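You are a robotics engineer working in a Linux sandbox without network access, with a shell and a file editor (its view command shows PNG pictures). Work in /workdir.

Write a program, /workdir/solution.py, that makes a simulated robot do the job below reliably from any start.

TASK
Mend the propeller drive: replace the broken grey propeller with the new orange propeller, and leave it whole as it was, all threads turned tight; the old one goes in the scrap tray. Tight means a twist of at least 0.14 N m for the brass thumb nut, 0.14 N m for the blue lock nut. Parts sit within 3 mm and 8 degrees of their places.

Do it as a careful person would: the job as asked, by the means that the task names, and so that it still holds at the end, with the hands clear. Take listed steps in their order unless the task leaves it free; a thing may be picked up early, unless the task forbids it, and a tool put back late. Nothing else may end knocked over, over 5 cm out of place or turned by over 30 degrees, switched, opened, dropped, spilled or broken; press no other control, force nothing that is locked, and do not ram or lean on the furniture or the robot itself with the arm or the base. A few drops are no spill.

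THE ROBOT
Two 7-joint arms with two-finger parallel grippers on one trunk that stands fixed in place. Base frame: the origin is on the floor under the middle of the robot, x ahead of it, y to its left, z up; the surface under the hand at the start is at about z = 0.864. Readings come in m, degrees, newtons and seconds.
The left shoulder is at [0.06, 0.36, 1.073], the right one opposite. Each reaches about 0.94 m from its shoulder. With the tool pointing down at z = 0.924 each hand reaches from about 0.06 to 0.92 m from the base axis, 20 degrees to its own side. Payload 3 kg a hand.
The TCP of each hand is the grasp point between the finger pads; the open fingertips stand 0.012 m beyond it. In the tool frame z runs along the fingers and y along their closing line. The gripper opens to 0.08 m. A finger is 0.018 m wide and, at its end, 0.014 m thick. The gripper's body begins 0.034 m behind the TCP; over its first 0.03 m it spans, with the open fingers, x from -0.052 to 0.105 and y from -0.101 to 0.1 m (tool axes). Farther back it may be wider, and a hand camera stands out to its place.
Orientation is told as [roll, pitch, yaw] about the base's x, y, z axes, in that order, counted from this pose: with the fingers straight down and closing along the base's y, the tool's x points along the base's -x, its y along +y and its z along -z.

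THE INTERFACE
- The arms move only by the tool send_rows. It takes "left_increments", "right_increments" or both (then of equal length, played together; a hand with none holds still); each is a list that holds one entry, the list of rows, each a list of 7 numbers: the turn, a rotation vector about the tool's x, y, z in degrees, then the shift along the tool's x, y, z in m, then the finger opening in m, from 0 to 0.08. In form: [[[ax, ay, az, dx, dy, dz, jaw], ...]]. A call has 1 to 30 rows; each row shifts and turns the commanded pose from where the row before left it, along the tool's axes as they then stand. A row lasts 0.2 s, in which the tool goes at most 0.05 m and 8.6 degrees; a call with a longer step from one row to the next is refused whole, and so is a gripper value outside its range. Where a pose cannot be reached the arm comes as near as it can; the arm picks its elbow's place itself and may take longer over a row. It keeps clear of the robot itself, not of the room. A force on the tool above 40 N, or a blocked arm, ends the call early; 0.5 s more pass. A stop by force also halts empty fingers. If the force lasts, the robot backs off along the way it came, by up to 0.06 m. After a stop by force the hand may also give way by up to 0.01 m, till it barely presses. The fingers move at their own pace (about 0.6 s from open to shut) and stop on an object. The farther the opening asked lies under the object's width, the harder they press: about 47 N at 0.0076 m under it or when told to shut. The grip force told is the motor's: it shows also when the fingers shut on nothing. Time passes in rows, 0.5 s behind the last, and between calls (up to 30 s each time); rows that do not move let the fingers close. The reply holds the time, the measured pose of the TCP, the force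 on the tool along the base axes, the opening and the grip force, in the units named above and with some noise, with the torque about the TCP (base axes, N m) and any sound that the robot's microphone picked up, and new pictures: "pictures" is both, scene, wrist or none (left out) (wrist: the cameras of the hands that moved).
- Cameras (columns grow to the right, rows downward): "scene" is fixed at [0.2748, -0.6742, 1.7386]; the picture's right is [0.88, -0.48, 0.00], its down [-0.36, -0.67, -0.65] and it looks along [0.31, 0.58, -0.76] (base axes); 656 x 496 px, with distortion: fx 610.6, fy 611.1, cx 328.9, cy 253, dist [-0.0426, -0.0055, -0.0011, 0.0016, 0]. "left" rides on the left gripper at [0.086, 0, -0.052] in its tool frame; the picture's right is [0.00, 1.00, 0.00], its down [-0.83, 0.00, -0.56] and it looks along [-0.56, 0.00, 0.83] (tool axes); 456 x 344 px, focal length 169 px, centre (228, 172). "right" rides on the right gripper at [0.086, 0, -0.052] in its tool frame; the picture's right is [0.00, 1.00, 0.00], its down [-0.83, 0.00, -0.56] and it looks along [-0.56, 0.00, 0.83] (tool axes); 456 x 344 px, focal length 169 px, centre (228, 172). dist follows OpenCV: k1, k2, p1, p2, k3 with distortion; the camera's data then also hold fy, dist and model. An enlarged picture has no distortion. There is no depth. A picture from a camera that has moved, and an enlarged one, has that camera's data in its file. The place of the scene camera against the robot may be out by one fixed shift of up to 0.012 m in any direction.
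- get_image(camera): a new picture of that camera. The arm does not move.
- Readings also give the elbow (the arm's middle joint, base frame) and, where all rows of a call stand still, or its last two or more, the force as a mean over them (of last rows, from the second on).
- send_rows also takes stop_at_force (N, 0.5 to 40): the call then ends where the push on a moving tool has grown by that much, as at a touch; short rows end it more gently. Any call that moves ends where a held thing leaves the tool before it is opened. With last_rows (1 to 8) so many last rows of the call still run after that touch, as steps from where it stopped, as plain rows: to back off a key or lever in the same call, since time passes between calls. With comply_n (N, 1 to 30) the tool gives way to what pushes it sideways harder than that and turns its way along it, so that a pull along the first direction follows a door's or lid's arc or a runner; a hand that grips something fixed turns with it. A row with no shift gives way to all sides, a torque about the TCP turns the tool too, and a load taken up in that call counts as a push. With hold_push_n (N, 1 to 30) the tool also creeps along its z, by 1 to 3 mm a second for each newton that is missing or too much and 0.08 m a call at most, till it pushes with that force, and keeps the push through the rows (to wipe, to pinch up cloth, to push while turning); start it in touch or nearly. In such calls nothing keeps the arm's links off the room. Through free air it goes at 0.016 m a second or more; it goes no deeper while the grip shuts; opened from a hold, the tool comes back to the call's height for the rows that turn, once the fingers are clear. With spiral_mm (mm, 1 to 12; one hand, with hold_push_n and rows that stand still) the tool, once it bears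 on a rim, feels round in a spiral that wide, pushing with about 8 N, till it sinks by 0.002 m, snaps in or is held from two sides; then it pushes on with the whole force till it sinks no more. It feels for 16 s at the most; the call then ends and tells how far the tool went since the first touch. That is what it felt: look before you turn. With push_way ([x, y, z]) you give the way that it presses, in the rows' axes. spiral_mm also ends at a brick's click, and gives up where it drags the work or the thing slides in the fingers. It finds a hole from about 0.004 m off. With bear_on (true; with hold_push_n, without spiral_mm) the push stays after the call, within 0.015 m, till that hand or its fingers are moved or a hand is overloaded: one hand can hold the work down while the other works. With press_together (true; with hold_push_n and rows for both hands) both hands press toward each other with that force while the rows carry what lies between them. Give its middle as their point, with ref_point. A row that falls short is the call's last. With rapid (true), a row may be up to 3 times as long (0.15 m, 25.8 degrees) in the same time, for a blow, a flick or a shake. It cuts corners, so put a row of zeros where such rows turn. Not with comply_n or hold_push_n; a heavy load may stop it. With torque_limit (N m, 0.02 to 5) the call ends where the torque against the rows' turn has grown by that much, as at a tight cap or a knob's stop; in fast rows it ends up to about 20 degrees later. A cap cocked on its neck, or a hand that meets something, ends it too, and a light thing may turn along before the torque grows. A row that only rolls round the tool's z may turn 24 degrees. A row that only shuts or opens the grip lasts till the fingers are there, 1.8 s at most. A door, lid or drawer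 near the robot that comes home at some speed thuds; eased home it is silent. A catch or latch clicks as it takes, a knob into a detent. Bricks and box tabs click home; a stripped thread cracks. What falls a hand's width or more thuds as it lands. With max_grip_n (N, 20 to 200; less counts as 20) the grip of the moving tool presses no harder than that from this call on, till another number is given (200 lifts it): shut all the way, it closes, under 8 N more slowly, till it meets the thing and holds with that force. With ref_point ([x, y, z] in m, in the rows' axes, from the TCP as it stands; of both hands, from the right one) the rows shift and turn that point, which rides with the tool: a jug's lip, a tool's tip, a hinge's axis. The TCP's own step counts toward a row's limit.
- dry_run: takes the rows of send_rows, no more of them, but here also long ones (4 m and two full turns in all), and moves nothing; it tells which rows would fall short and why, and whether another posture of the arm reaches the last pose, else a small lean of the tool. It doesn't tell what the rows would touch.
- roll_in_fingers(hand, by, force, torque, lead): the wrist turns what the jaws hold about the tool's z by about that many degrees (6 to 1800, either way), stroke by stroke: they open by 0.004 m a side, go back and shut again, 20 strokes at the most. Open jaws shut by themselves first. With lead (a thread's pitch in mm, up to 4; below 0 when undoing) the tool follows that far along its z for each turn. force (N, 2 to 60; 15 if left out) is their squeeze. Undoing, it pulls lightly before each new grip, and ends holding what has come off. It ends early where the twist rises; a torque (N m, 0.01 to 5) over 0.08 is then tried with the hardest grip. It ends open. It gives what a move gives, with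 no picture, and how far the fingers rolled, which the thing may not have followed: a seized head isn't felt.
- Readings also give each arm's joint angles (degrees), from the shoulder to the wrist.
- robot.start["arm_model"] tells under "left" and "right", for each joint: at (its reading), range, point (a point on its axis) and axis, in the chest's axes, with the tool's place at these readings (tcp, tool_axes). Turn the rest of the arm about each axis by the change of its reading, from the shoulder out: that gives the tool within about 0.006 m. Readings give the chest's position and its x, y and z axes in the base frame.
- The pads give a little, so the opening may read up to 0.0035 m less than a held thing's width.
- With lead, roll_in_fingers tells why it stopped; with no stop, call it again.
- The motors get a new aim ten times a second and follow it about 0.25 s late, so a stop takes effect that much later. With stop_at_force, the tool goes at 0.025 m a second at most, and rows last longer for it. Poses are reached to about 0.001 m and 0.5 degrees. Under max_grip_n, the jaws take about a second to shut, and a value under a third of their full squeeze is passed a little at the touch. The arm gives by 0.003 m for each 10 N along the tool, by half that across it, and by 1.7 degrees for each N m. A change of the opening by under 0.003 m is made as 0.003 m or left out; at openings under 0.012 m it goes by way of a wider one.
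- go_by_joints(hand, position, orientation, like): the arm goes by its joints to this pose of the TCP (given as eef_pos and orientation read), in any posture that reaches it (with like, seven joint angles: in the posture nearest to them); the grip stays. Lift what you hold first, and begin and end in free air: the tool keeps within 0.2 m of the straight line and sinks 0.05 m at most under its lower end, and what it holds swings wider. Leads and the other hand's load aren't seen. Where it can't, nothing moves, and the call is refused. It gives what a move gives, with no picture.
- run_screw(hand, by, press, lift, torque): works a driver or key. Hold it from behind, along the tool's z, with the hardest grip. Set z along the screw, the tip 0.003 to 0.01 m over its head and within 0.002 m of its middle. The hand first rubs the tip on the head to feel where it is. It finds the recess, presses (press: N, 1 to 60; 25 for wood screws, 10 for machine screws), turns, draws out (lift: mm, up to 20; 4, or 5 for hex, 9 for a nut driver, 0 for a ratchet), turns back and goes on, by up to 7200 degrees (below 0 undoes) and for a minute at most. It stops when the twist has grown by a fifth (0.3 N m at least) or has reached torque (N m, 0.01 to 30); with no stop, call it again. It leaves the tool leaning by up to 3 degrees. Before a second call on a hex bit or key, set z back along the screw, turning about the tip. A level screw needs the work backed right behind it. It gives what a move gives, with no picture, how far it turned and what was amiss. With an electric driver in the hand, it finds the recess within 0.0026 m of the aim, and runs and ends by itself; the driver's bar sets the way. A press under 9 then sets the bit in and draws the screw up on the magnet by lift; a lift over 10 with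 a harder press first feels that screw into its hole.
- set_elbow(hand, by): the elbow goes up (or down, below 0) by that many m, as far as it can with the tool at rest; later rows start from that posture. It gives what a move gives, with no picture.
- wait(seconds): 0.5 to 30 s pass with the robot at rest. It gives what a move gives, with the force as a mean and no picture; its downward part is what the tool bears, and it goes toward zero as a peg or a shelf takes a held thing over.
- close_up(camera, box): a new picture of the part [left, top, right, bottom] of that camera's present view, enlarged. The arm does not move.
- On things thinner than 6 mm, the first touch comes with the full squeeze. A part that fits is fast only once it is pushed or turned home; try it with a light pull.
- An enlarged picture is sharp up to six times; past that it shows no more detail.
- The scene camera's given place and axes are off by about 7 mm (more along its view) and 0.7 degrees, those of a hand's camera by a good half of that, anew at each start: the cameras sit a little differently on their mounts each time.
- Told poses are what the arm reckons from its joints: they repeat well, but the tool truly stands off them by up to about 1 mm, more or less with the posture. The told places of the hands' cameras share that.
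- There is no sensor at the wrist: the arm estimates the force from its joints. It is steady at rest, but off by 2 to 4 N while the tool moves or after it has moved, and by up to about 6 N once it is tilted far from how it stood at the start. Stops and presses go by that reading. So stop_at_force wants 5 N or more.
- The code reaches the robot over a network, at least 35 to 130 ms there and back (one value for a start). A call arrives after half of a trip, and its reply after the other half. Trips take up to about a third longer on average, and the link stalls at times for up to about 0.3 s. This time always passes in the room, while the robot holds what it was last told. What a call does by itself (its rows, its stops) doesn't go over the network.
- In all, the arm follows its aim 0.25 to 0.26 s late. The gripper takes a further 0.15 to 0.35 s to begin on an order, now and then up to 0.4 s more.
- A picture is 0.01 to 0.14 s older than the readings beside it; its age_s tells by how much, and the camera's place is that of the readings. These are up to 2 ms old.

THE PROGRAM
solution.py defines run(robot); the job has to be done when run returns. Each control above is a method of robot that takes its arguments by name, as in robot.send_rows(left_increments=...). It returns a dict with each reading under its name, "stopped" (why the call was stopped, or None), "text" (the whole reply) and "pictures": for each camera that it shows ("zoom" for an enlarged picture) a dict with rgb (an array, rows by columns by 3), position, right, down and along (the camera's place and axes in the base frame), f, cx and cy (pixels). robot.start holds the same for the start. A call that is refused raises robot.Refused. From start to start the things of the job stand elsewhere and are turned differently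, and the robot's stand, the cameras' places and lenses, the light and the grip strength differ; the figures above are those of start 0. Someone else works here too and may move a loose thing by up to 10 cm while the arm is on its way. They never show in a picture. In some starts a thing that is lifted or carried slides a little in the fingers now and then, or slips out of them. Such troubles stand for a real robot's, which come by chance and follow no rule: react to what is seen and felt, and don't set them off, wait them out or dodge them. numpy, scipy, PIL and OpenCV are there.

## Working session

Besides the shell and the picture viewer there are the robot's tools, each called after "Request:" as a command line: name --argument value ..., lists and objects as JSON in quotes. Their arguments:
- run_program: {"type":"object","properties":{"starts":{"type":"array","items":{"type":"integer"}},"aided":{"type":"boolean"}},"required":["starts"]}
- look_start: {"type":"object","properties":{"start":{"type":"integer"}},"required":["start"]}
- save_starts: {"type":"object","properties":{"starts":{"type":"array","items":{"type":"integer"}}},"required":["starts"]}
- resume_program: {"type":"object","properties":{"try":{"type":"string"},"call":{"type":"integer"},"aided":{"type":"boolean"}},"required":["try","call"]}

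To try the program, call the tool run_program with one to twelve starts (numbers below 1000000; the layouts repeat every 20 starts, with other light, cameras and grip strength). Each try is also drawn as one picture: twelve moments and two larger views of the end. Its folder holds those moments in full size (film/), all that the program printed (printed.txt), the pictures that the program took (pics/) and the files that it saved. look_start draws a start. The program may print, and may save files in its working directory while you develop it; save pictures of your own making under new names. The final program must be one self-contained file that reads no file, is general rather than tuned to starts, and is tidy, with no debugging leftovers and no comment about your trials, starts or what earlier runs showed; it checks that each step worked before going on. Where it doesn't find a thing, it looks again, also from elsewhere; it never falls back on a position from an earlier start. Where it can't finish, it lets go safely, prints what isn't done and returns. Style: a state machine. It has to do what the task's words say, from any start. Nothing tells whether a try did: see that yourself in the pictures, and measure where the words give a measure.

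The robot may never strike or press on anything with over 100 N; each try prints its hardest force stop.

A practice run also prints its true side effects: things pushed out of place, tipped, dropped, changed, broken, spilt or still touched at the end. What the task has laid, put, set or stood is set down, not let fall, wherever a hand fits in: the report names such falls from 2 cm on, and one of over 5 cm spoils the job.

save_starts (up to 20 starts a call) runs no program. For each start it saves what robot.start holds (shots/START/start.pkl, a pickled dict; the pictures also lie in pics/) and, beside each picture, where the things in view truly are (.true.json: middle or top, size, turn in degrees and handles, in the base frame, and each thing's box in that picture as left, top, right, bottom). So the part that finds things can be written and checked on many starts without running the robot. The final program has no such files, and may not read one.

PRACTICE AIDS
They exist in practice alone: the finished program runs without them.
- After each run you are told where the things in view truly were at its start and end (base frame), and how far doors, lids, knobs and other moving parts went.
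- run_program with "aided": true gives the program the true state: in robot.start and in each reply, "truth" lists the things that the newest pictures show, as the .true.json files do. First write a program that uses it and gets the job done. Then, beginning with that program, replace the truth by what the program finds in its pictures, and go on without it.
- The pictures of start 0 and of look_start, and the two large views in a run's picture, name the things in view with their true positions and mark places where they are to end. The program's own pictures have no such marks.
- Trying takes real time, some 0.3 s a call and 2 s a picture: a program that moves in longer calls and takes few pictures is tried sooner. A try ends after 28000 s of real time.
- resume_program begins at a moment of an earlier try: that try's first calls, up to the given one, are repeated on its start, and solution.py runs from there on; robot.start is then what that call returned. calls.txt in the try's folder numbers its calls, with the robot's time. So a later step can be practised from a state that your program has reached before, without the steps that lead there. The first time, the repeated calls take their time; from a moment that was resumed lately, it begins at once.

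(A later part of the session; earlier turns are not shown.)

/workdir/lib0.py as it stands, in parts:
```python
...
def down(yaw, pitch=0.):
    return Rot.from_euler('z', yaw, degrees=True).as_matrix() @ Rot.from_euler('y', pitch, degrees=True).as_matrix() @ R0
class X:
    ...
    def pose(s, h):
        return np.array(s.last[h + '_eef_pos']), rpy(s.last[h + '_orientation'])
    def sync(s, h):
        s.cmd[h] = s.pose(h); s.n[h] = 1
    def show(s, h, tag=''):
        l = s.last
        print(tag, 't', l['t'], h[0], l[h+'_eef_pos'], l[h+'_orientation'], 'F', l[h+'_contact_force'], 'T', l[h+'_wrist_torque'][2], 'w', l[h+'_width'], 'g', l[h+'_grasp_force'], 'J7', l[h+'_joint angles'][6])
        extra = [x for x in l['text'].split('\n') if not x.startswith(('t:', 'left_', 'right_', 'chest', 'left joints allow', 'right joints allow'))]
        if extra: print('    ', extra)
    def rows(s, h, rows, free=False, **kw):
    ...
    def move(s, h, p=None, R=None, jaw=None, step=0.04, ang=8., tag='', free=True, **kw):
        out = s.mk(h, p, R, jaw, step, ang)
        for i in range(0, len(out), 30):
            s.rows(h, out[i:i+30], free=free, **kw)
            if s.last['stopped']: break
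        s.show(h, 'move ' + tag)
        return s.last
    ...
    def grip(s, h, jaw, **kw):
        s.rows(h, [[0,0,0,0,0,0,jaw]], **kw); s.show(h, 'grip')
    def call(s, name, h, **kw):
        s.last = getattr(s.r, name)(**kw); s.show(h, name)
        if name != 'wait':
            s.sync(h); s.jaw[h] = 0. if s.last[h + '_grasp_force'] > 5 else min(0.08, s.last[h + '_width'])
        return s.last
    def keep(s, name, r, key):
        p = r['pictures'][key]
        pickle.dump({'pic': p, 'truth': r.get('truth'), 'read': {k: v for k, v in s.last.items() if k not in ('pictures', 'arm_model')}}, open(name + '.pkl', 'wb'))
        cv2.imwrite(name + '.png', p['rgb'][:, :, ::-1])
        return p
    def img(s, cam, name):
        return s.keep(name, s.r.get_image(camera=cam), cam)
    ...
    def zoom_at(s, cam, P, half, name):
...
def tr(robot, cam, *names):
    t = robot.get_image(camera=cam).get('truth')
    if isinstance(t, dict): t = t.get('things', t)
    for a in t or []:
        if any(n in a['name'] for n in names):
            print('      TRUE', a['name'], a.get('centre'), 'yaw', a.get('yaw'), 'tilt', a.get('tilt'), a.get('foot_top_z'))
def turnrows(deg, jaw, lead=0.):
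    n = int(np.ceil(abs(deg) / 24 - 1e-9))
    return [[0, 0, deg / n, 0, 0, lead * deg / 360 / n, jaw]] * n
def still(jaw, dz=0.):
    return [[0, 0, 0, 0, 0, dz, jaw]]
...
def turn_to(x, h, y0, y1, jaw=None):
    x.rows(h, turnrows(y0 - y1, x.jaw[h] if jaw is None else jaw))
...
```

View /workdir/tmp/m.png

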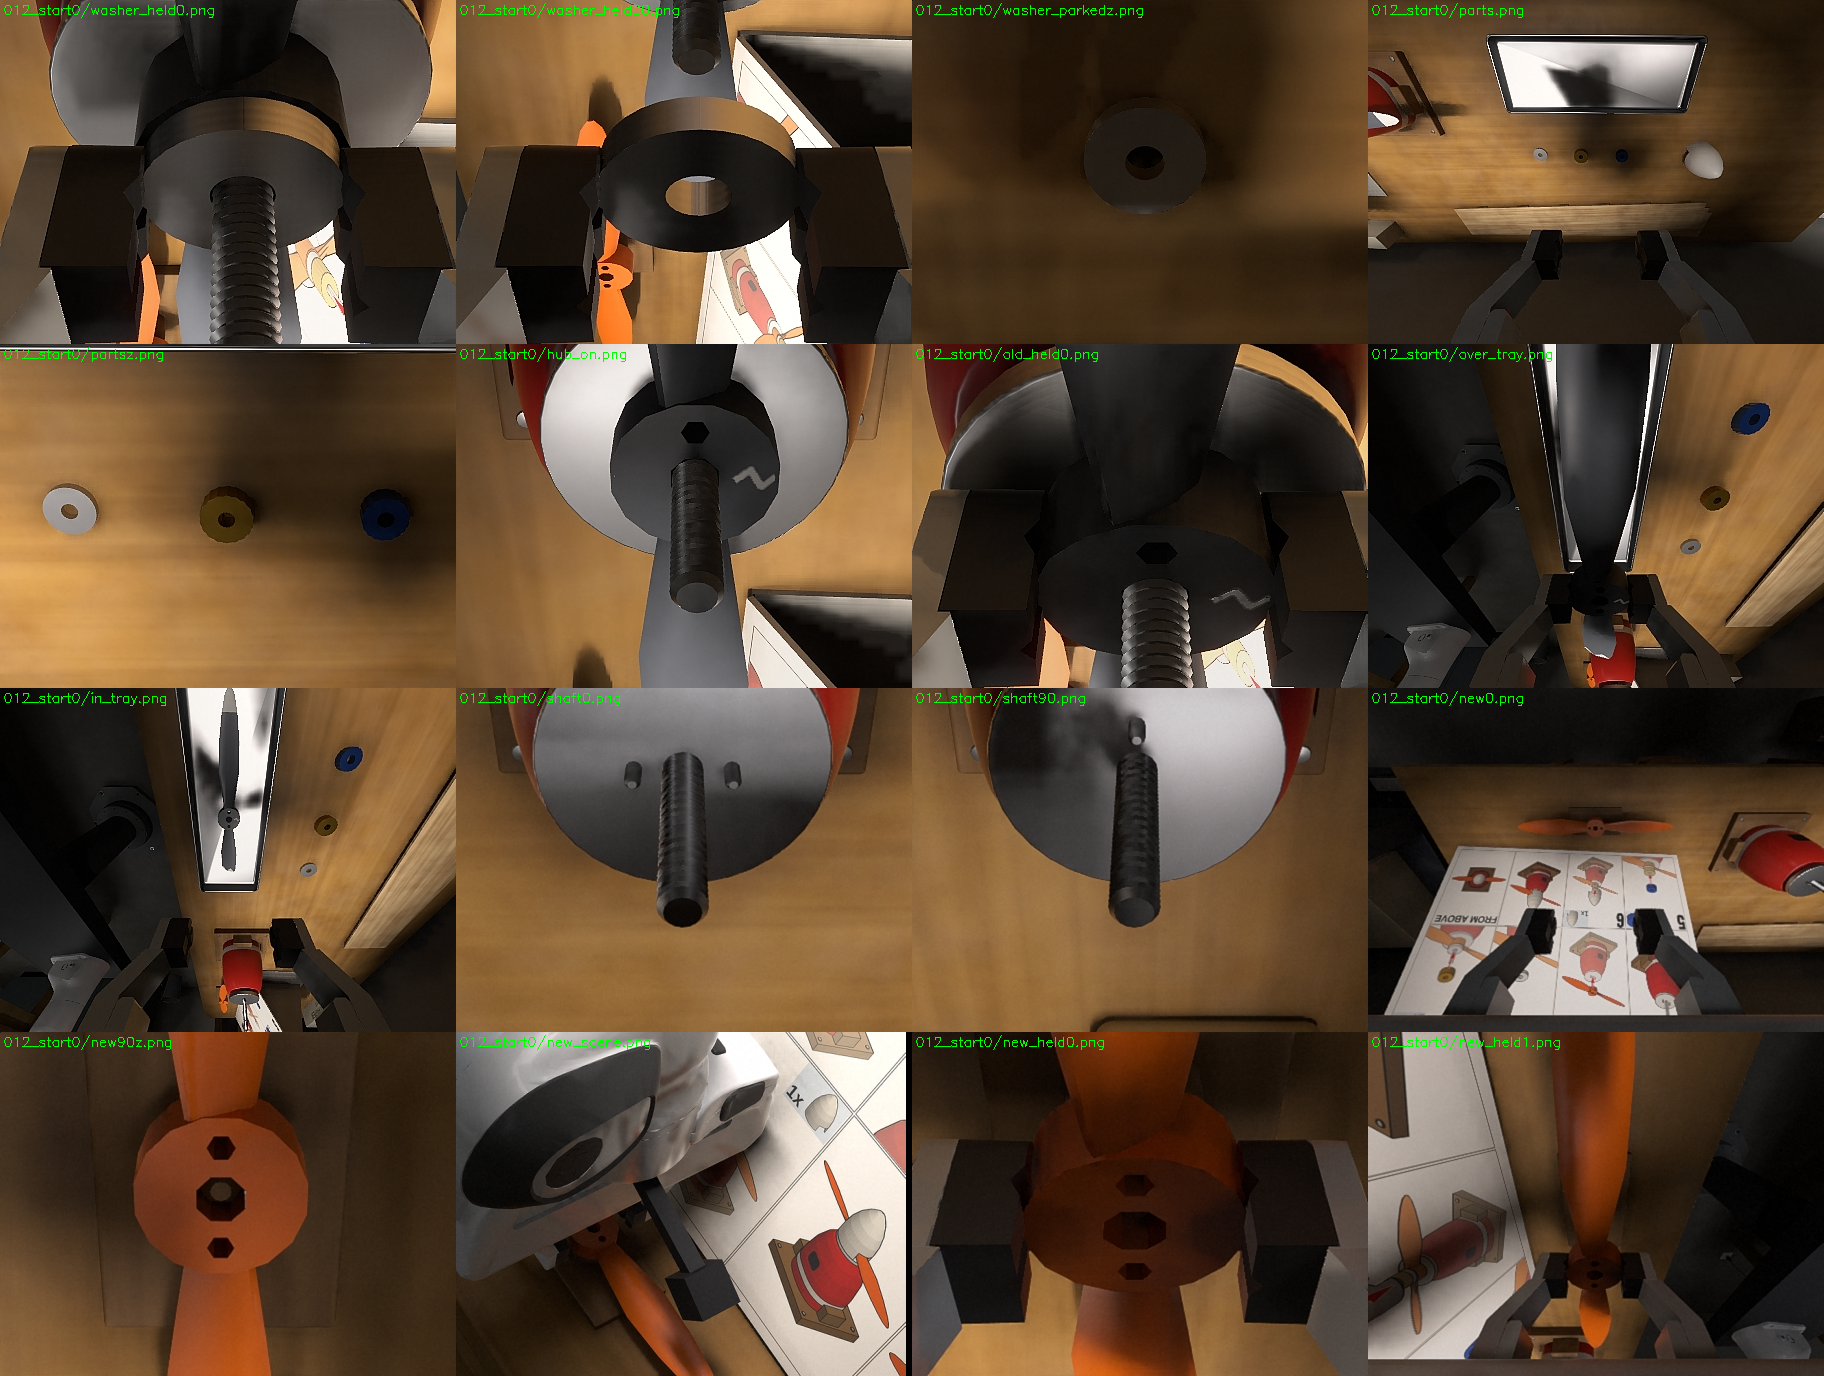

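```bash
cd /workdir; cat >> lib0.py <<'EOF'
def fetch(x, L, P, z, w, name, y0=0, y1=-90):
    x.move(L, [P[0], P[1], 1.0], down(y0), jaw=w + 0.016)
    x.move(L, [P[0], P[1], z], down(y0), step=0.025)
    x.grip(L, 0, max_grip_n=20); x.grip(L, w + 0.012)
    turn_to(x, L, y0, y1)
    x.grip(L, 0, max_grip_n=200)
    x.move(L, [P[0], P[1], z + 0.02], step=0.01)
    tr(x.r, L, name)
    x.zoom_at(L, x.pose(L)[0] - [0, 0, 0.008], 0.025, name + '_held2')
def doup(x, L, D, w, name):
    for i in range(14):
        z0 = x.pose(L)[0][2]
        x.rows(L, turnrows(312, 0)); dz = x.pose(L)[0][2] - z0; x.show(L, 'do%d dz %.4f' % (i, dz))
        tr(x.r, L, name)
        if i > 1 and dz > -0.0002: break
        x.rows(L, still(w + 0.008, -dz) + turnrows(-312, w + 0.008) + still(0))
EOF
cat > e1.py <<'EOF'
def run(robot):
    x = X(robot); L = 'left'; Rr = 'right'
    D = np.array([0.675, 0.0201, 0.])
    x.move(Rr, [0.61, -0.28, 1.06], down(90))
    x.move(Rr, D + [0, 0, 1.06], down(90))
    x.zoom_at(Rr, x.pose(Rr)[0] - [0, 0, 0.015], 0.03, 'new_over')
    for off, yw in [((0.003, 0), 0), ((0.002, 0), 0), ((0, 0.0015), 0), ((0, 0), 10), ((0, 0), 6), ((0, 0), 0)]:
        p = D + [off[0], off[1], 0]
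        x.move(Rr, p + [0, 0, 1.038], down(90 + yw), step=0.01)
        x.move(Rr, p + [0, 0, 0.985], down(90 + yw), step=0.003, stop_at_force=6, free=False, tag=str((off, yw)))
        tr(robot, Rr, 'orange')
        if off == (0, 0) and yw == 0: break
        x.move(Rr, p + [0, 0, 1.038], down(90 + yw), step=0.01)
    x.grip(Rr, 0.044)
    x.move(Rr, D + [0, 0, 1.08], step=0.02)
    tr(robot, Rr, 'orange')
    x.move(Rr, [0.50, -0.35, 1.20], down(0))
    fetch(x, L, [0.779, 0.249], 0.8772, 0.027, 'washer')
    x.move(L, [0.77, 0.2, 1.05]); x.move(L, D + [0, 0, 1.05])
    x.move(L, D + [0, 0, 1.036], step=0.01)
    x.move(L, D + [0, 0, 0.995], step=0.003, stop_at_force=6, free=False)
    x.grip(L, 0.04); x.move(L, D + [0, 0, 1.06]); tr(robot, L, 'washer')
    x.move(L, [0.77, 0.2, 1.05])
    for name, P, w in (('brass', [0.781, 0.33], 0.027), ('blue', [0.78, 0.41], 0.024)):
        fetch(x, L, P, 0.8775, w, name, -90, 0)
        x.move(L, [0.77, 0.2, 1.05]); x.move(L, D + [0, 0, 1.05], down(82))
        x.move(L, D + [0, 0, 1.037], step=0.01)
        x.move(L, D + [0, 0, 0.995], step=0.003, stop_at_force=6, free=False)
        tr(robot, L, name)
        x.rows(L, still(0, 0.002)); x.show(L, 'press')
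        doup(x, L, D, w, name)
        x.grip(L, w + 0.008); turn_to(x, L, -230, -60)
        x.call('roll_in_fingers', L, hand=L, by=60, force=15, lead=1.0, torque=0.17)
        tr(robot, L, 'brass', 'blue')
        x.move(L, D + [0, 0, 1.06], down(-60), step=0.02)
        x.zoom_at(L, D + [0, 0, 1.0], 0.03, name + '_done')
        x.move(L, [0.77, 0.2, 1.05])
    x.move(L, [0.781, 0.56, 1.05], down(-90), jaw=0.08)
    x.move(L, [0.781, 0.56, 0.915], down(-90), step=0.03)
    x.move(L, [0.781, 0.56, 0.895], down(-90), step=0.002, stop_at_force=5, free=False)
    x.grip(L, 0)
    x.move(L, [0.78, 0.56, 0.96]); x.move(L, [0.77, 0.2, 1.08]); x.move(L, D + [0, 0, 1.08])
    x.move(L, D + [0, 0, 1.035], step=0.01)
    x.move(L, D + [0, 0, 1.005], step=0.002, stop_at_force=6, free=False)
    tr(robot, L, 'cone')
    for i in range(8):
        x.rows(L, still(0, 0.0012)); x.show(L, 'push')
    tr(robot, L, 'cone')
    x.rows(L, still(0, -0.006)); x.grip(L, 0.08); x.move(L, D + [0, 0, 1.12])
    tr(robot, L, 'cone', 'brass', 'blue', 'orange', 'washer')
EOF
cat lib0.py e1.py > solution.py
```

```text
(no output)
```

Request:
resume_program --try "012_start0" --call 165 --aided true

```text
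start 0: the program ran to its end; ended at 544 s after 154 calls; force stops 0; side effects: none; picture: runs/013_start0/film.png
truly, at the start (base frame, m): new orange propeller middle [0.63, -0.28, 0.89], turned -90.0 degrees; spinner cone middle [0.675, 0.02, 1.013], turned -90.0 degrees; broken grey propeller middle [0.675, 0.038, 0.982], turned -90.0 degrees; scrap tray top [0.645, 0.36, 0.868], turned -90.0 degrees; propeller leaflet middle [0.784, -0.334, 0.997], turned -93.0 degrees; scrap tray middle [0.645, 0.36, 0.875], turned -90.0 degrees
truly, at the end (base frame, m): new orange propeller middle [0.675, 0.02, 0.982], turned -94.0 degrees; propeller washer middle [0.675, 0.02, 0.991], turned -47.0 degrees; brass thumb nut middle [0.675, 0.02, 0.999], turned -73.0 degrees; blue lock nut middle [0.675, 0.02, 1.01], turned -95.0 degrees; spinner cone middle [0.675, 0.02, 1.014], turned -90.0 degrees; propeller leaflet middle [0.784, -0.334, 0.997], turned -93.0 degrees; scrap tray middle [0.645, 0.36, 0.875], turned -90.0 degrees; upper right workbench drawer middle [0.732, -0.119, 0.72], slid to 0.0 (shut 0.0, open 0.3)
truly, parts that move: upper right workbench drawer slides from 0 (shut) to 300 (open) mm: 0 at the start, 0 to 0 on the way, 0 at the end; lower right workbench drawer slides from 0 (shut) to 300 (open) mm: 0 at the start, 0 to 0 on the way, 0 at the end; upper left workbench drawer slides from 0 (shut) to 300 (open) mm: 0 at the start, 0 to 0 on the way, 0 at the end; lower left workbench drawer slides from 0 (shut) to 300 (open) mm: 0 at the start, 0 to 0 on the way, 0 at the end; vice jaw slides from 0 (shut) to 80 (open) mm: 0 at the start, 0 to 0 on the way, 0 at the end
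line, as far along as the tool got"]
grip t 522.0 l [0.7813, 0.5607, 0.904] [0.1, 0.2, -90.1] F [0.9, -0.3, 2.9] T -0.3 w 0.0488 g 46.7 J7 -102.3
move  t 523.1 l [0.7796, 0.5598, 0.9597] [0.1, 0.2, -90.1] F [2.1, -1.5, 0.0] T -0.28 w 0.0488 g 46.7 J7 -102.5
move  t 526.4 l [0.7695, 0.201, 1.0801] [0.2, 0.2, -90.1] F [0.9, -1.8, 1.4] T -0.28 w 0.0488 g 47.3 J7 -73.2
move  t 528.4 l [0.674, 0.0208, 1.08] [0.1, 0.1, -90.1] F [0.8, -2.0, 0.0] T -0.34 w 0.0488 g 47.1 J7 -56.0
move  t 530.7 l [0.6746, 0.0204, 1.0353] [0.2, 0.2, -90.1] F [1.4, -1.0, 0.2] T -0.12 w 0.054 g 47.1 J7 -55.4
move  t 533.8 l [0.6747, 0.0203, 1.0173] [0.1, 0.2, -90.1] F [1.8, -2.0, 1.1] T -0.03 w 0.054 g 47.2 J7 -55.3
     ["stopped in row 13 (left hand): the force on the tool changed by as much as was asked; the commanded pose now lies on the row's line, as far along as the tool got"]
      TRUE spinner cone [0.675, 0.02, 1.014] yaw -90.0 tilt 0 [0.977, 1.052]
push t 534.7 l [0.6747, 0.0203, 1.0173] [0.1, 0.2, -90.1] F [1.5, -1.7, 2.7] T -0.02 w 0.054 g 47.0 J7 -55.3
push t 535.5 l [0.6747, 0.0203, 1.0172] [0.1, 0.2, -90.1] F [1.4, -1.5, 4.7] T -0.04 w 0.054 g 47.0 J7 -55.3
push t 536.3 l [0.6747, 0.0202, 1.0172] [0.1, 0.1, -90.1] F [0.7, -1.0, 8.0] T -0.05 w 0.054 g 47.1 J7 -55.3
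push t 537.0 l [0.6748, 0.0201, 1.0171] [0.2, 0.1, -90.1] F [0.6, -0.9, 9.3] T -0.04 w 0.054 g 47.2 J7 -55.3
push t 537.8 l [0.6749, 0.02, 1.0171] [0.2, 0.1, -90.1] F [0.2, -0.7, 10.8] T -0.05 w 0.054 g 46.8 J7 -55.3
push t 538.6 l [0.6748, 0.02, 1.0171] [0.4, 0.0, -90.1] F [2.4, -2.0, 12.0] T -0.04 w 0.054 g 47.0 J7 -55.2
push t 539.4 l [0.675, 0.0198, 1.017] [0.3, 0.1, -90.1] F [-0.5, -0.3, 14.1] T -0.04 w 0.054 g 47.1 J7 -55.2
push t 540.2 l [0.6749, 0.0198, 1.017] [0.5, 0.0, -90.1] F [1.5, -1.4, 15.4] T -0.03 w 0.054 g 46.9 J7 -55.2
      TRUE spinner cone [0.675, 0.02, 1.014] yaw -90.0 tilt 1 [0.977, 1.051]
grip t 542.6 l [0.6746, 0.02, 1.0172] [0.1, 0.2, -90.1] F [1.2, -1.8, 0.5] T 0.0 w 0.08 g 0.1 J7 -55.2
move  t 543.8 l [0.6741, 0.02, 1.1195] [0.1, 0.1, -90.1] F [2.2, -2.5, 0.0] T -0.17 w 0.08 g 0.0 J7 -56.3
      TRUE new orange propeller [0.675, 0.02, 0.982] yaw -94.0 tilt 0 [0.976, 0.988]
      TRUE propeller washer [0.675, 0.02, 0.991] yaw -47.0 tilt 0 [0.988, 0.993]
      TRUE brass thumb nut [0.675, 0.02, 0.999] yaw -73.0 tilt 0 [0.993, 1.004]
      TRUE blue lock nut [0.675, 0.02, 1.01] yaw -95.0 tilt 0 [1.004, 1.015]
      TRUE spinner cone [0.675, 0.02, 1.014] yaw -90.0 tilt 0 [0.977, 1.051]
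```

```bash
cd /workdir; grep -v "stopped in row" runs/013_start0/printed.txt | sed 's/ J7.*//' | grep -v -E "^move  t.* (1\.0[4-9]|1\.[12]|0\.9[0-9]|1\.0\])[0-9]*\] " | cut -c1-140
```

```text
move  t 277.1 r [0.6787, 0.0196, 1.0384] [0.0, -0.3, 89.9] F [-1.3, -1.2, 0.4] T 0.01 w 0.0284 g 47.6
move ((0.003, 0), 0) t 278.6 r [0.6788, 0.02, 1.0322] [0.0, -0.3, 89.9] F [0.6, -0.4, 0.8] T 0.02 w 0.0284 g 47.5
      TRUE new orange propeller [0.679, 0.019, 1.024] yaw -90.0 tilt 0 [1.017, 1.031]
move  t 279.5 r [0.6775, 0.0196, 1.0377] [-0.2, 0.4, 89.9] F [-1.0, 0.4, -0.9] T 0.1 w 0.0284 g 47.3
move  t 280.3 r [0.6777, 0.0196, 1.0379] [-0.1, -0.1, 89.9] F [-0.4, -0.4, 0.0] T 0.2 w 0.0284 g 46.9
move ((0.002, 0), 0) t 281.8 r [0.6773, 0.0198, 1.0322] [-0.1, 0.0, 89.9] F [0.0, -0.1, 2.0] T 0.06 w 0.0284 g 46.9
      TRUE new orange propeller [0.677, 0.019, 1.024] yaw -90.0 tilt 0 [1.018, 1.03]
move  t 282.7 r [0.6769, 0.02, 1.0376] [-0.1, 0.0, 90.0] F [-0.5, -0.8, 0.1] T 0.0 w 0.0284 g 46.9
move ((0, 0.0015), 0) t 284.9 r [0.6746, 0.0219, 1.0324] [-0.1, 0.0, 89.9] F [-0.9, 0.3, 3.1] T 0.06 w 0.0284 g 46.7
      TRUE new orange propeller [0.675, 0.022, 1.024] yaw -90.0 tilt 0 [1.018, 1.03]
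move  t 285.8 r [0.6754, 0.0215, 1.0382] [-0.1, 0.0, 89.9] F [-2.2, 0.9, 0.3] T 0.07 w 0.0284 g 47.4
move  t 286.8 r [0.6749, 0.0204, 1.038] [0.2, -0.2, 100.1] F [-0.7, 2.5, 0.3] T 0.1 w 0.0284 g 46.8
move ((0, 0), 10) t 290.6 r [0.6748, 0.02, 0.9963] [0.3, -0.2, 100.1] F [-1.4, 0.5, 1.3] T 0.22 w 0.0284 g 47.7
      TRUE new orange propeller [0.675, 0.02, 0.988] yaw -80.0 tilt 0 [0.982, 0.994]
move  t 292.3 r [0.6747, 0.0198, 1.0378] [-0.2, 0.1, 100.1] F [-0.9, 1.7, 0.0] T -0.03 w 0.0284 g 46.4
move  t 293.1 r [0.6754, 0.0207, 1.0378] [-0.2, 0.1, 96.0] F [0.0, 0.6, 0.8] T -0.1 w 0.0284 g 47.3
move ((0, 0), 6) t 297.1 r [0.6749, 0.0203, 0.9954] [-0.1, 0.1, 96.1] F [-0.8, 0.3, 0.9] T 0.12 w 0.0284 g 46.5
      TRUE new orange propeller [0.675, 0.02, 0.987] yaw -84.0 tilt 0 [0.981, 0.994]
move  t 298.8 r [0.6752, 0.02, 1.0381] [-0.2, 0.1, 96.1] F [-1.0, -0.4, -1.2] T -0.16 w 0.0284 g 47.0
move  t 299.6 r [0.6749, 0.0198, 1.0379] [0.2, -0.2, 90.0] F [-0.9, 0.8, -0.3] T -0.02 w 0.0284 g 47.0
move ((0, 0), 0) t 304.0 r [0.6749, 0.0201, 0.9904] [0.2, -0.2, 90.1] F [-1.6, 0.0, 2.5] T 0.1 w 0.0284 g 47.4
      TRUE new orange propeller [0.675, 0.02, 0.982] yaw -90.0 tilt 0 [0.976, 0.988]
grip t 305.3 r [0.6749, 0.0201, 0.9904] [0.2, -0.2, 90.1] F [-1.8, 0.0, 2.3] T 0.09 w 0.0444 g 0.0
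      TRUE new orange propeller [0.675, 0.02, 0.982] yaw -90.0 tilt 0 [0.976, 0.988]
move  t 314.3 l [0.7789, 0.2494, 0.8772] [0.0, 0.1, 0.0] F [0.9, -1.1, 0.9] T -0.23 w 0.0423 g 0.0
grip t 316.1 l [0.7783, 0.2493, 0.877] [0.0, 0.1, 0.0] F [1.3, -0.8, 0.6] T -0.22 w 0.0261 g 18.9
grip t 317.1 l [0.7783, 0.2493, 0.8771] [0.0, 0.1, 0.0] F [1.4, -0.9, 0.6] T -0.2 w 0.039 g 0.0
grip t 319.6 l [0.7788, 0.2495, 0.8771] [-0.1, 0.2, -90.2] F [0.0, -1.5, -0.2] T 0.09 w 0.0257 g 47.2
move  t 320.8 l [0.7789, 0.25, 0.8968] [-0.1, 0.2, -90.2] F [0.3, -1.9, -0.9] T -0.01 w 0.0257 g 47.0
      TRUE propeller washer [0.779, 0.25, 0.887] yaw 0.0 tilt 0 [0.884, 0.889]
move  t 325.4 l [0.6748, 0.0205, 1.0357] [0.1, 0.1, -90.1] F [1.0, -1.7, 0.7] T -0.17 w 0.0257 g 47.3
move  t 328.9 l [0.6748, 0.0206, 1.0005] [0.0, 0.1, -90.2] F [1.2, -0.8, 1.0] T -0.23 w 0.0257 g 46.8
grip t 330.1 l [0.6748, 0.0207, 1.0005] [0.0, 0.1, -90.2] F [1.0, -0.8, 0.6] T -0.23 w 0.0397 g 0.0
      TRUE propeller washer [0.675, 0.021, 0.991] yaw 0.0 tilt 0 [0.988, 0.993]
move  t 334.4 l [0.7802, 0.3303, 1.0002] [0.0, 0.0, -89.8] F [1.3, -1.9, 1.8] T -0.07 w 0.0427 g 0.0
move  t 335.9 l [0.7804, 0.3296, 0.8775] [0.0, 0.1, -89.8] F [0.9, -0.9, 0.9] T -0.04 w 0.0427 g 0.1
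grip t 337.7 l [0.7807, 0.3299, 0.8772] [0.0, 0.1, -89.8] F [0.6, -1.0, 1.0] T 0.01 w 0.0264 g 16.1
grip t 338.7 l [0.7807, 0.3299, 0.8772] [0.0, 0.1, -89.8] F [0.7, -0.8, 0.9] T -0.02 w 0.0394 g 0.1
grip t 341.3 l [0.7802, 0.33, 0.8765] [-0.4, -0.1, 0.3] F [0.2, -0.8, -0.3] T -0.28 w 0.0259 g 46.9
move  t 342.4 l [0.7803, 0.3299, 0.8969] [-0.4, -0.2, 0.3] F [-0.1, -1.5, -1.8] T -0.32 w 0.0259 g 46.7
      TRUE brass thumb nut [0.78, 0.33, 0.89] yaw -153.0 tilt 0 [0.884, 0.895]
move  t 348.3 l [0.6747, 0.0206, 1.0372] [-0.1, 0.1, 82.1] F [0.7, -1.8, 0.4] T -0.09 w 0.0259 g 46.9
move  t 351.1 l [0.6749, 0.0197, 1.0137] [-0.1, 0.1, 82.1] F [1.0, -3.1, 2.1] T 0.02 w 0.0259 g 46.8
      TRUE brass thumb nut [0.675, 0.02, 1.006] yaw -72.0 tilt 0 [1.001, 1.012]
press t 352.0 l [0.6749, 0.0197, 1.0136] [-0.2, 0.1, 82.1] F [0.1, -2.4, 5.3] T 0.04 w 0.0259 g 46.7
do0 dz -0.0014 t 355.1 l [0.675, 0.0202, 1.0122] [0.0, 0.1, 129.7] F [0.5, -2.4, 3.9] T -0.18 w 0.0259 g 47.0
      TRUE brass thumb nut [0.675, 0.02, 1.005] yaw -24.0 tilt 0 [1.0, 1.011]
do1 dz -0.0014 t 363.5 l [0.6746, 0.0203, 1.009] [-0.1, 0.0, 129.8] F [1.7, -1.5, -1.6] T -0.18 w 0.0255 g 46.9
      TRUE brass thumb nut [0.675, 0.02, 1.004] yaw 24.0 tilt 0 [0.999, 1.01]
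do2 dz -0.0008 t 371.9 l [0.6745, 0.0203, 1.0084] [0.1, 0.1, 130.0] F [0.2, -0.7, 0.7] T 0.07 w 0.0261 g 46.8
      TRUE brass thumb nut [0.675, 0.02, 1.003] yaw 73.0 tilt 0 [0.998, 1.009]
do3 dz -0.0010 t 380.8 l [0.6747, 0.0203, 1.0067] [-0.1, 0.1, 129.9] F [1.3, -1.7, 1.1] T -0.03 w 0.0257 g 46.9
      TRUE brass thumb nut [0.675, 0.02, 1.002] yaw 120.0 tilt 0 [0.996, 1.007]
do4 dz -0.0012 t 388.9 l [0.6745, 0.0205, 1.0068] [0.0, 0.0, 129.9] F [1.5, -2.5, 1.4] T -0.14 w 0.0256 g 46.8
      TRUE brass thumb nut [0.675, 0.02, 1.001] yaw 169.0 tilt 0 [0.995, 1.006]
do5 dz -0.0006 t 396.6 l [0.6749, 0.0202, 1.0052] [0.3, 0.1, 130.0] F [1.4, -3.0, 0.4] T -0.07 w 0.026 g 47.1
      TRUE brass thumb nut [0.675, 0.02, 1.0] yaw -144.0 tilt 0 [0.994, 1.005]
do6 dz -0.0001 t 404.6 l [0.6747, 0.0205, 1.0054] [-0.1, 0.1, 129.8] F [0.9, -2.3, -0.9] T -0.05 w 0.0259 g 46.5
      TRUE brass thumb nut [0.675, 0.02, 0.999] yaw -73.0 tilt 0 [0.993, 1.004]
grip t 405.9 l [0.6747, 0.0204, 1.0055] [-0.1, 0.1, 129.8] F [1.2, -2.7, -0.8] T -0.02 w 0.0348 g 0.0
roll_in_fingers t 421.0 l [0.6745, 0.0211, 1.005] [-0.1, 0.1, -60.7] F [1.1, -2.5, 0.0] T -0.09 w 0.0409 g 0.1
     ['fingers rolled: 1.0', 'strokes: 2', 'stopped: the twist at the wrist rose to the torque asked for']
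      TRUE brass thumb nut [0.675, 0.02, 0.999] yaw -73.0 tilt 0 [0.993, 1.004]
      TRUE blue lock nut [0.78, 0.41, 0.869] yaw -153.0 tilt 0 [0.864, 0.875]
move  t 425.9 l [0.7804, 0.4094, 1.0001] [-0.2, -0.1, -90.1] F [1.2, -1.8, 0.9] T -0.05 w 0.0409 g 0.0
move  t 427.7 l [0.78, 0.4098, 0.878] [-0.1, 0.1, -89.8] F [1.1, -1.1, -0.4] T -0.14 w 0.0409 g 0.0
grip t 429.7 l [0.7798, 0.4098, 0.8781] [-0.1, 0.1, -89.8] F [1.0, -1.1, 0.0] T -0.13 w 0.0233 g 18.5
grip t 430.8 l [0.7798, 0.4098, 0.8782] [-0.1, 0.1, -89.8] F [1.0, -1.1, -0.1] T -0.15 w 0.0363 g 0.0
grip t 433.4 l [0.7807, 0.4103, 0.8782] [-0.1, -0.1, 0.0] F [0.5, -1.0, 0.6] T -0.14 w 0.0229 g 46.7
move  t 434.4 l [0.7805, 0.4103, 0.8979] [-0.1, -0.1, 0.0] F [1.0, -0.9, -1.1] T -0.06 w 0.0229 g 47.1
      TRUE blue lock nut [0.78, 0.41, 0.889] yaw -154.0 tilt 0 [0.884, 0.895]
move  t 442.0 l [0.675, 0.0204, 1.0264] [-0.1, -0.2, 81.8] F [1.6, -1.4, 2.0] T -0.21 w 0.0228 g 46.9
      TRUE blue lock nut [0.675, 0.02, 1.018] yaw -93.0 tilt 0 [1.012, 1.023]
press t 442.8 l [0.675, 0.0204, 1.0264] [-0.2, -0.2, 81.8] F [0.9, -1.0, 5.1] T -0.21 w 0.0228 g 46.9
do0 dz -0.0010 t 446.0 l [0.6749, 0.02, 1.0254] [0.0, 0.1, 129.7] F [0.6, -0.5, 2.6] T -0.01 w 0.0228 g 47.0
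      TRUE blue lock nut [0.675, 0.02, 1.016] yaw -44.0 tilt 0 [1.011, 1.022]
do1 dz -0.0011 t 454.4 l [0.6748, 0.0201, 1.0219] [-0.1, 0.2, 129.9] F [0.8, -1.9, 0.5] T -0.13 w 0.0229 g 46.7
      TRUE blue lock nut [0.675, 0.02, 1.015] yaw 7.0 tilt 0 [1.01, 1.021]
do2 dz -0.0011 t 462.1 l [0.6747, 0.0202, 1.0224] [0.0, 0.2, 130.0] F [-0.1, -2.0, 0.7] T -0.24 w 0.0226 g 47.5
      TRUE blue lock nut [0.675, 0.02, 1.014] yaw 57.0 tilt 0 [1.009, 1.02]
do3 dz -0.0013 t 470.5 l [0.6752, 0.0196, 1.0209] [-0.4, 0.0, 130.0] F [2.4, -3.0, 1.5] T -0.14 w 0.0228 g 47.2
      TRUE blue lock nut [0.675, 0.02, 1.013] yaw 107.0 tilt 0 [1.008, 1.019]
do4 dz -0.0010 t 478.1 l [0.6753, 0.0195, 1.019] [-0.1, 0.2, 130.0] F [1.3, -1.3, -0.1] T -0.09 w 0.0229 g 46.8
      TRUE blue lock nut [0.675, 0.02, 1.012] yaw 154.0 tilt 0 [1.007, 1.018]
do5 dz -0.0013 t 485.7 l [0.6749, 0.0203, 1.0175] [-0.1, 0.1, 129.6] F [-2.7, -0.5, 0.7] T -0.14 w 0.0226 g 46.8
      TRUE blue lock nut [0.675, 0.02, 1.011] yaw -157.0 tilt 0 [1.006, 1.017]
do6 dz 0.0001 t 493.2 l [0.6752, 0.0198, 1.0171] [-0.2, 0.2, 130.5] F [0.3, -1.3, 0.8] T 0.08 w 0.0226 g 47.1
      TRUE blue lock nut [0.675, 0.02, 1.01] yaw -95.0 tilt 0 [1.004, 1.016]
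grip t 494.4 l [0.6752, 0.0198, 1.0172] [-0.2, 0.2, 130.0] F [0.6, -1.0, 0.6] T -0.04 w 0.0324 g 0.2
roll_in_fingers t 510.2 l [0.6752, 0.0199, 1.0172] [0.0, -0.2, -80.6] F [1.2, -0.6, 1.2] T 0.01 w 0.0369 g 0.1
     ['fingers rolled: 18.0', 'strokes: 2', 'stopped: the twist at the wrist rose to the torque asked for']
      TRUE brass thumb nut [0.675, 0.02, 0.999] yaw -73.0 tilt 0 [0.993, 1.004]
      TRUE blue lock nut [0.675, 0.02, 1.01] yaw -95.0 tilt 0 [1.004, 1.015]
grip t 522.0 l [0.7813, 0.5607, 0.904] [0.1, 0.2, -90.1] F [0.9, -0.3, 2.9] T -0.3 w 0.0488 g 46.7
move  t 530.7 l [0.6746, 0.0204, 1.0353] [0.2, 0.2, -90.1] F [1.4, -1.0, 0.2] T -0.12 w 0.054 g 47.1
      TRUE spinner cone [0.675, 0.02, 1.014] yaw -90.0 tilt 0 [0.977, 1.052]
push t 534.7 l [0.6747, 0.0203, 1.0173] [0.1, 0.2, -90.1] F [1.5, -1.7, 2.7] T -0.02 w 0.054 g 47.0
push t 535.5 l [0.6747, 0.0203, 1.0172] [0.1, 0.2, -90.1] F [1.4, -1.5, 4.7] T -0.04 w 0.054 g 47.0
push t 536.3 l [0.6747, 0.0202, 1.0172] [0.1, 0.1, -90.1] F [0.7, -1.0, 8.0] T -0.05 w 0.054 g 47.1
push t 537.0 l [0.6748, 0.0201, 1.0171] [0.2, 0.1, -90.1] F [0.6, -0.9, 9.3] T -0.04 w 0.054 g 47.2
push t 537.8 l [0.6749, 0.02, 1.0171] [0.2, 0.1, -90.1] F [0.2, -0.7, 10.8] T -0.05 w 0.054 g 46.8
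push t 538.6 l [0.6748, 0.02, 1.0171] [0.4, 0.0, -90.1] F [2.4, -2.0, 12.0] T -0.04 w 0.054 g 47.0
push t 539.4 l [0.675, 0.0198, 1.017] [0.3, 0.1, -90.1] F [-0.5, -0.3, 14.1] T -0.04 w 0.054 g 47.1
push t 540.2 l [0.6749, 0.0198, 1.017] [0.5, 0.0, -90.1] F [1.5, -1.4, 15.4] T -0.03 w 0.054 g 46.9
      TRUE spinner cone [0.675, 0.02, 1.014] yaw -90.0 tilt 1 [0.977, 1.051]
grip t 542.6 l [0.6746, 0.02, 1.0172] [0.1, 0.2, -90.1] F [1.2, -1.8, 0.5] T 0.0 w 0.08 g 0.1
      TRUE new orange propeller [0.675, 0.02, 0.982] yaw -94.0 tilt 0 [0.976, 0.988]
      TRUE propeller washer [0.675, 0.02, 0.991] yaw -47.0 tilt 0 [0.988, 0.993]
      TRUE brass thumb nut [0.675, 0.02, 0.999] yaw -73.0 tilt 0 [0.993, 1.004]
      TRUE blue lock nut [0.675, 0.02, 1.01] yaw -95.0 tilt 0 [1.004, 1.015]
      TRUE spinner cone [0.675, 0.02, 1.014] yaw -90.0 tilt 0 [0.977, 1.051]
```

```bash
cd /workdir; cat >> lib0.py <<'EOF'
def T(r, name):
    t = r.get('truth')
    if isinstance(t, dict): t = t.get('things', t)
    for a in t or []:
        if name in a['name'] and 'centre' in a: return a
def rel(x, h, name, tag, save=None):
    r = x.r.get_image(camera=h); a = T(r, name)
    if save: x.keep(save, r, h)
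    print('   REL', tag, name, None if a is None else (np.round((np.array(a['centre']) - x.pose(h)[0]) * 1000, 1).tolist(), a['centre'], a['yaw'], a['tilt']), 'w', x.last[h + '_width'], 'g', x.last[h + '_grasp_force'], x.last['stopped'] or '')
    return a
EOF
cat > e1.py <<'EOF'
def run(robot):
    x = X(robot); L = 'left'; Rr = 'right'
    show = x.show
    x.show = lambda h, tag='': show(h, tag) if ('heard' in x.last['text'] or tag.startswith(('push', 'move !')) or 'left the tool' in x.last['text']) else None
    D = np.array(T(robot.start, 'cone')['centre']) * [1, 1, 0]
    N = np.array(T(robot.start, 'orange')['centre']) * [1, 1, 0]
    x.move(Rr, N + [-0.08, 0, 1.2], down(0, 0)); rel(x, Rr, 'orange', 'survey', 'r_survey')
    x.move(L, D + [0, 0.34, 1.20], down(0)); rel(x, L, 'tray', 'survey', 'survey1')
    x.move(L, D + [0, 0, 1.20], down(0)); x.img(L, 'survey0')
    x.move(L, D + [0, 0, 1.10], down(0)); x.zoom_at(L, D + [0, 0, 1.0], 0.06, 'cone_y0')
    turn_to(x, L, 0, -180); x.zoom_at(L, D + [0, 0, 1.0], 0.06, 'cone_y180')
    turn_to(x, L, -180, -90)
    x.move(L, D + [0, 0, 1.025], down(-90), step=0.02)
    x.move(L, D + [0, 0, 1.010], down(-90), step=0.002, stop_at_force=5, free=False, tag='!touch')
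    x.grip(L, 0)
    x.move(L, D + [0, 0, 1.03], step=0.002, free=False)
    x.move(L, D + [0, 0, 1.08], step=0.01); rel(x, L, 'cone', 'lifted')
    P = D + [0.105, 0.50, 0]
    x.move(L, D + [0.085, 0.1, 1.08], down(-90))
    x.move(L, P + [0, 0, 0.96], down(-90))
    x.move(L, P + [0, 0, 0.915], down(-90), step=0.02); rel(x, L, 'cone', 'carried')
    x.move(L, P + [0, 0, 0.895], down(-90), step=0.002, stop_at_force=5, free=False)
    x.grip(L, 0.08)
    x.move(L, P + [0, 0, 0.97], down(-90), step=0.02); x.zoom_at(L, P + [0, 0, 0.89], 0.06, 'cone_parkedz')
    x.move(L, P + [-0.10, 0, 1.10], down(0)); x.zoom_at(L, P + [0, 0, 0.89], 0.07, 'cone_far')
    # orange propeller
    a = rel(x, Rr, 'orange', 'before')
    N = np.array(a['centre']) * [1, 1, 0]
    x.move(Rr, N + [0, 0, 1.05], down(-90), jaw=0.044); x.zoom_at(Rr, N + [0, 0, 0.896], 0.03, 'new_m90')
    turn_to(x, Rr, -90, 90); x.zoom_at(Rr, N + [0, 0, 0.896], 0.03, 'new_p90')
    x.move(Rr, N + [0, 0, 0.93], down(90), step=0.02); a = rel(x, Rr, 'orange', 'near')
    if np.linalg.norm(np.array(a['centre'])[:2] - N[:2]) < 0.002:
        x.move(Rr, N + [0, 0, 0.898], down(90), step=0.004, stop_at_force=5, tag='!down')
        x.grip(Rr, 0)
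        x.zoom_at(Rr, x.pose(Rr)[0] - [0, 0, 0.004], 0.025, 'new_held0')
        x.move(Rr, N + [0, 0, 0.93], step=0.005); rel(x, Rr, 'orange', 'lifted')
        x.move(Rr, N + [0, 0, 1.07]); x.move(Rr, D + [0, 0, 1.07]); rel(x, Rr, 'orange', 'carried')
        x.zoom_at(Rr, x.pose(Rr)[0] - [0, 0, 0.004], 0.025, 'new_held1')
        x.move(Rr, N + [0, 0, 1.07]); x.move(Rr, N + [0, 0, 0.915]); rel(x, Rr, 'orange', 'back')
        x.move(Rr, N + [0, 0, 0.89], step=0.003, stop_at_force=5, free=False); x.grip(Rr, 0.044)
    x.move(Rr, N + [-0.05, 0, 1.2])
    a = rel(x, L, 'cone', 'parked')
    if a is None or a['tilt'] > 5: return
    P = np.array(a['centre']) * [1, 1, 0]
    x.move(L, P + [0, 0, 0.98], down(-90)); a = rel(x, L, 'cone', 'near')
    P = np.array(a['centre']) * [1, 1, 0]
    x.move(L, P + [0, 0, 0.98], down(-90))
    x.move(L, P + [0, 0, 0.915], down(-90), step=0.03)
    x.move(L, P + [0, 0, 0.895], down(-90), step=0.002, stop_at_force=5, free=False)
    x.grip(L, 0); rel(x, L, 'cone', 'gripped', 'cone_g')
    x.move(L, P + [0, 0, 0.96]); x.move(L, D + [0.085, 0.15, 1.08]); x.move(L, D + [0, 0, 1.08]); rel(x, L, 'cone', 'carried')
    x.move(L, D + [0, 0, 1.035], step=0.01)
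    x.move(L, D + [0, 0, 1.005], step=0.002, stop_at_force=6, free=False, tag='!seat')
    for i in range(9):
        x.rows(L, still(0, 0.002)); x.show(L, 'push')
        if x.last['left_contact_force'][2] > 28 or 'heard' in x.last['text']: break
    rel(x, L, 'cone', 'pushed')
    x.sync(L); x.grip(L, 0.08); x.move(L, D + [0, 0, 1.12])
EOF
cat lib0.py e1.py > solution.py
```

```text
(no output)
```

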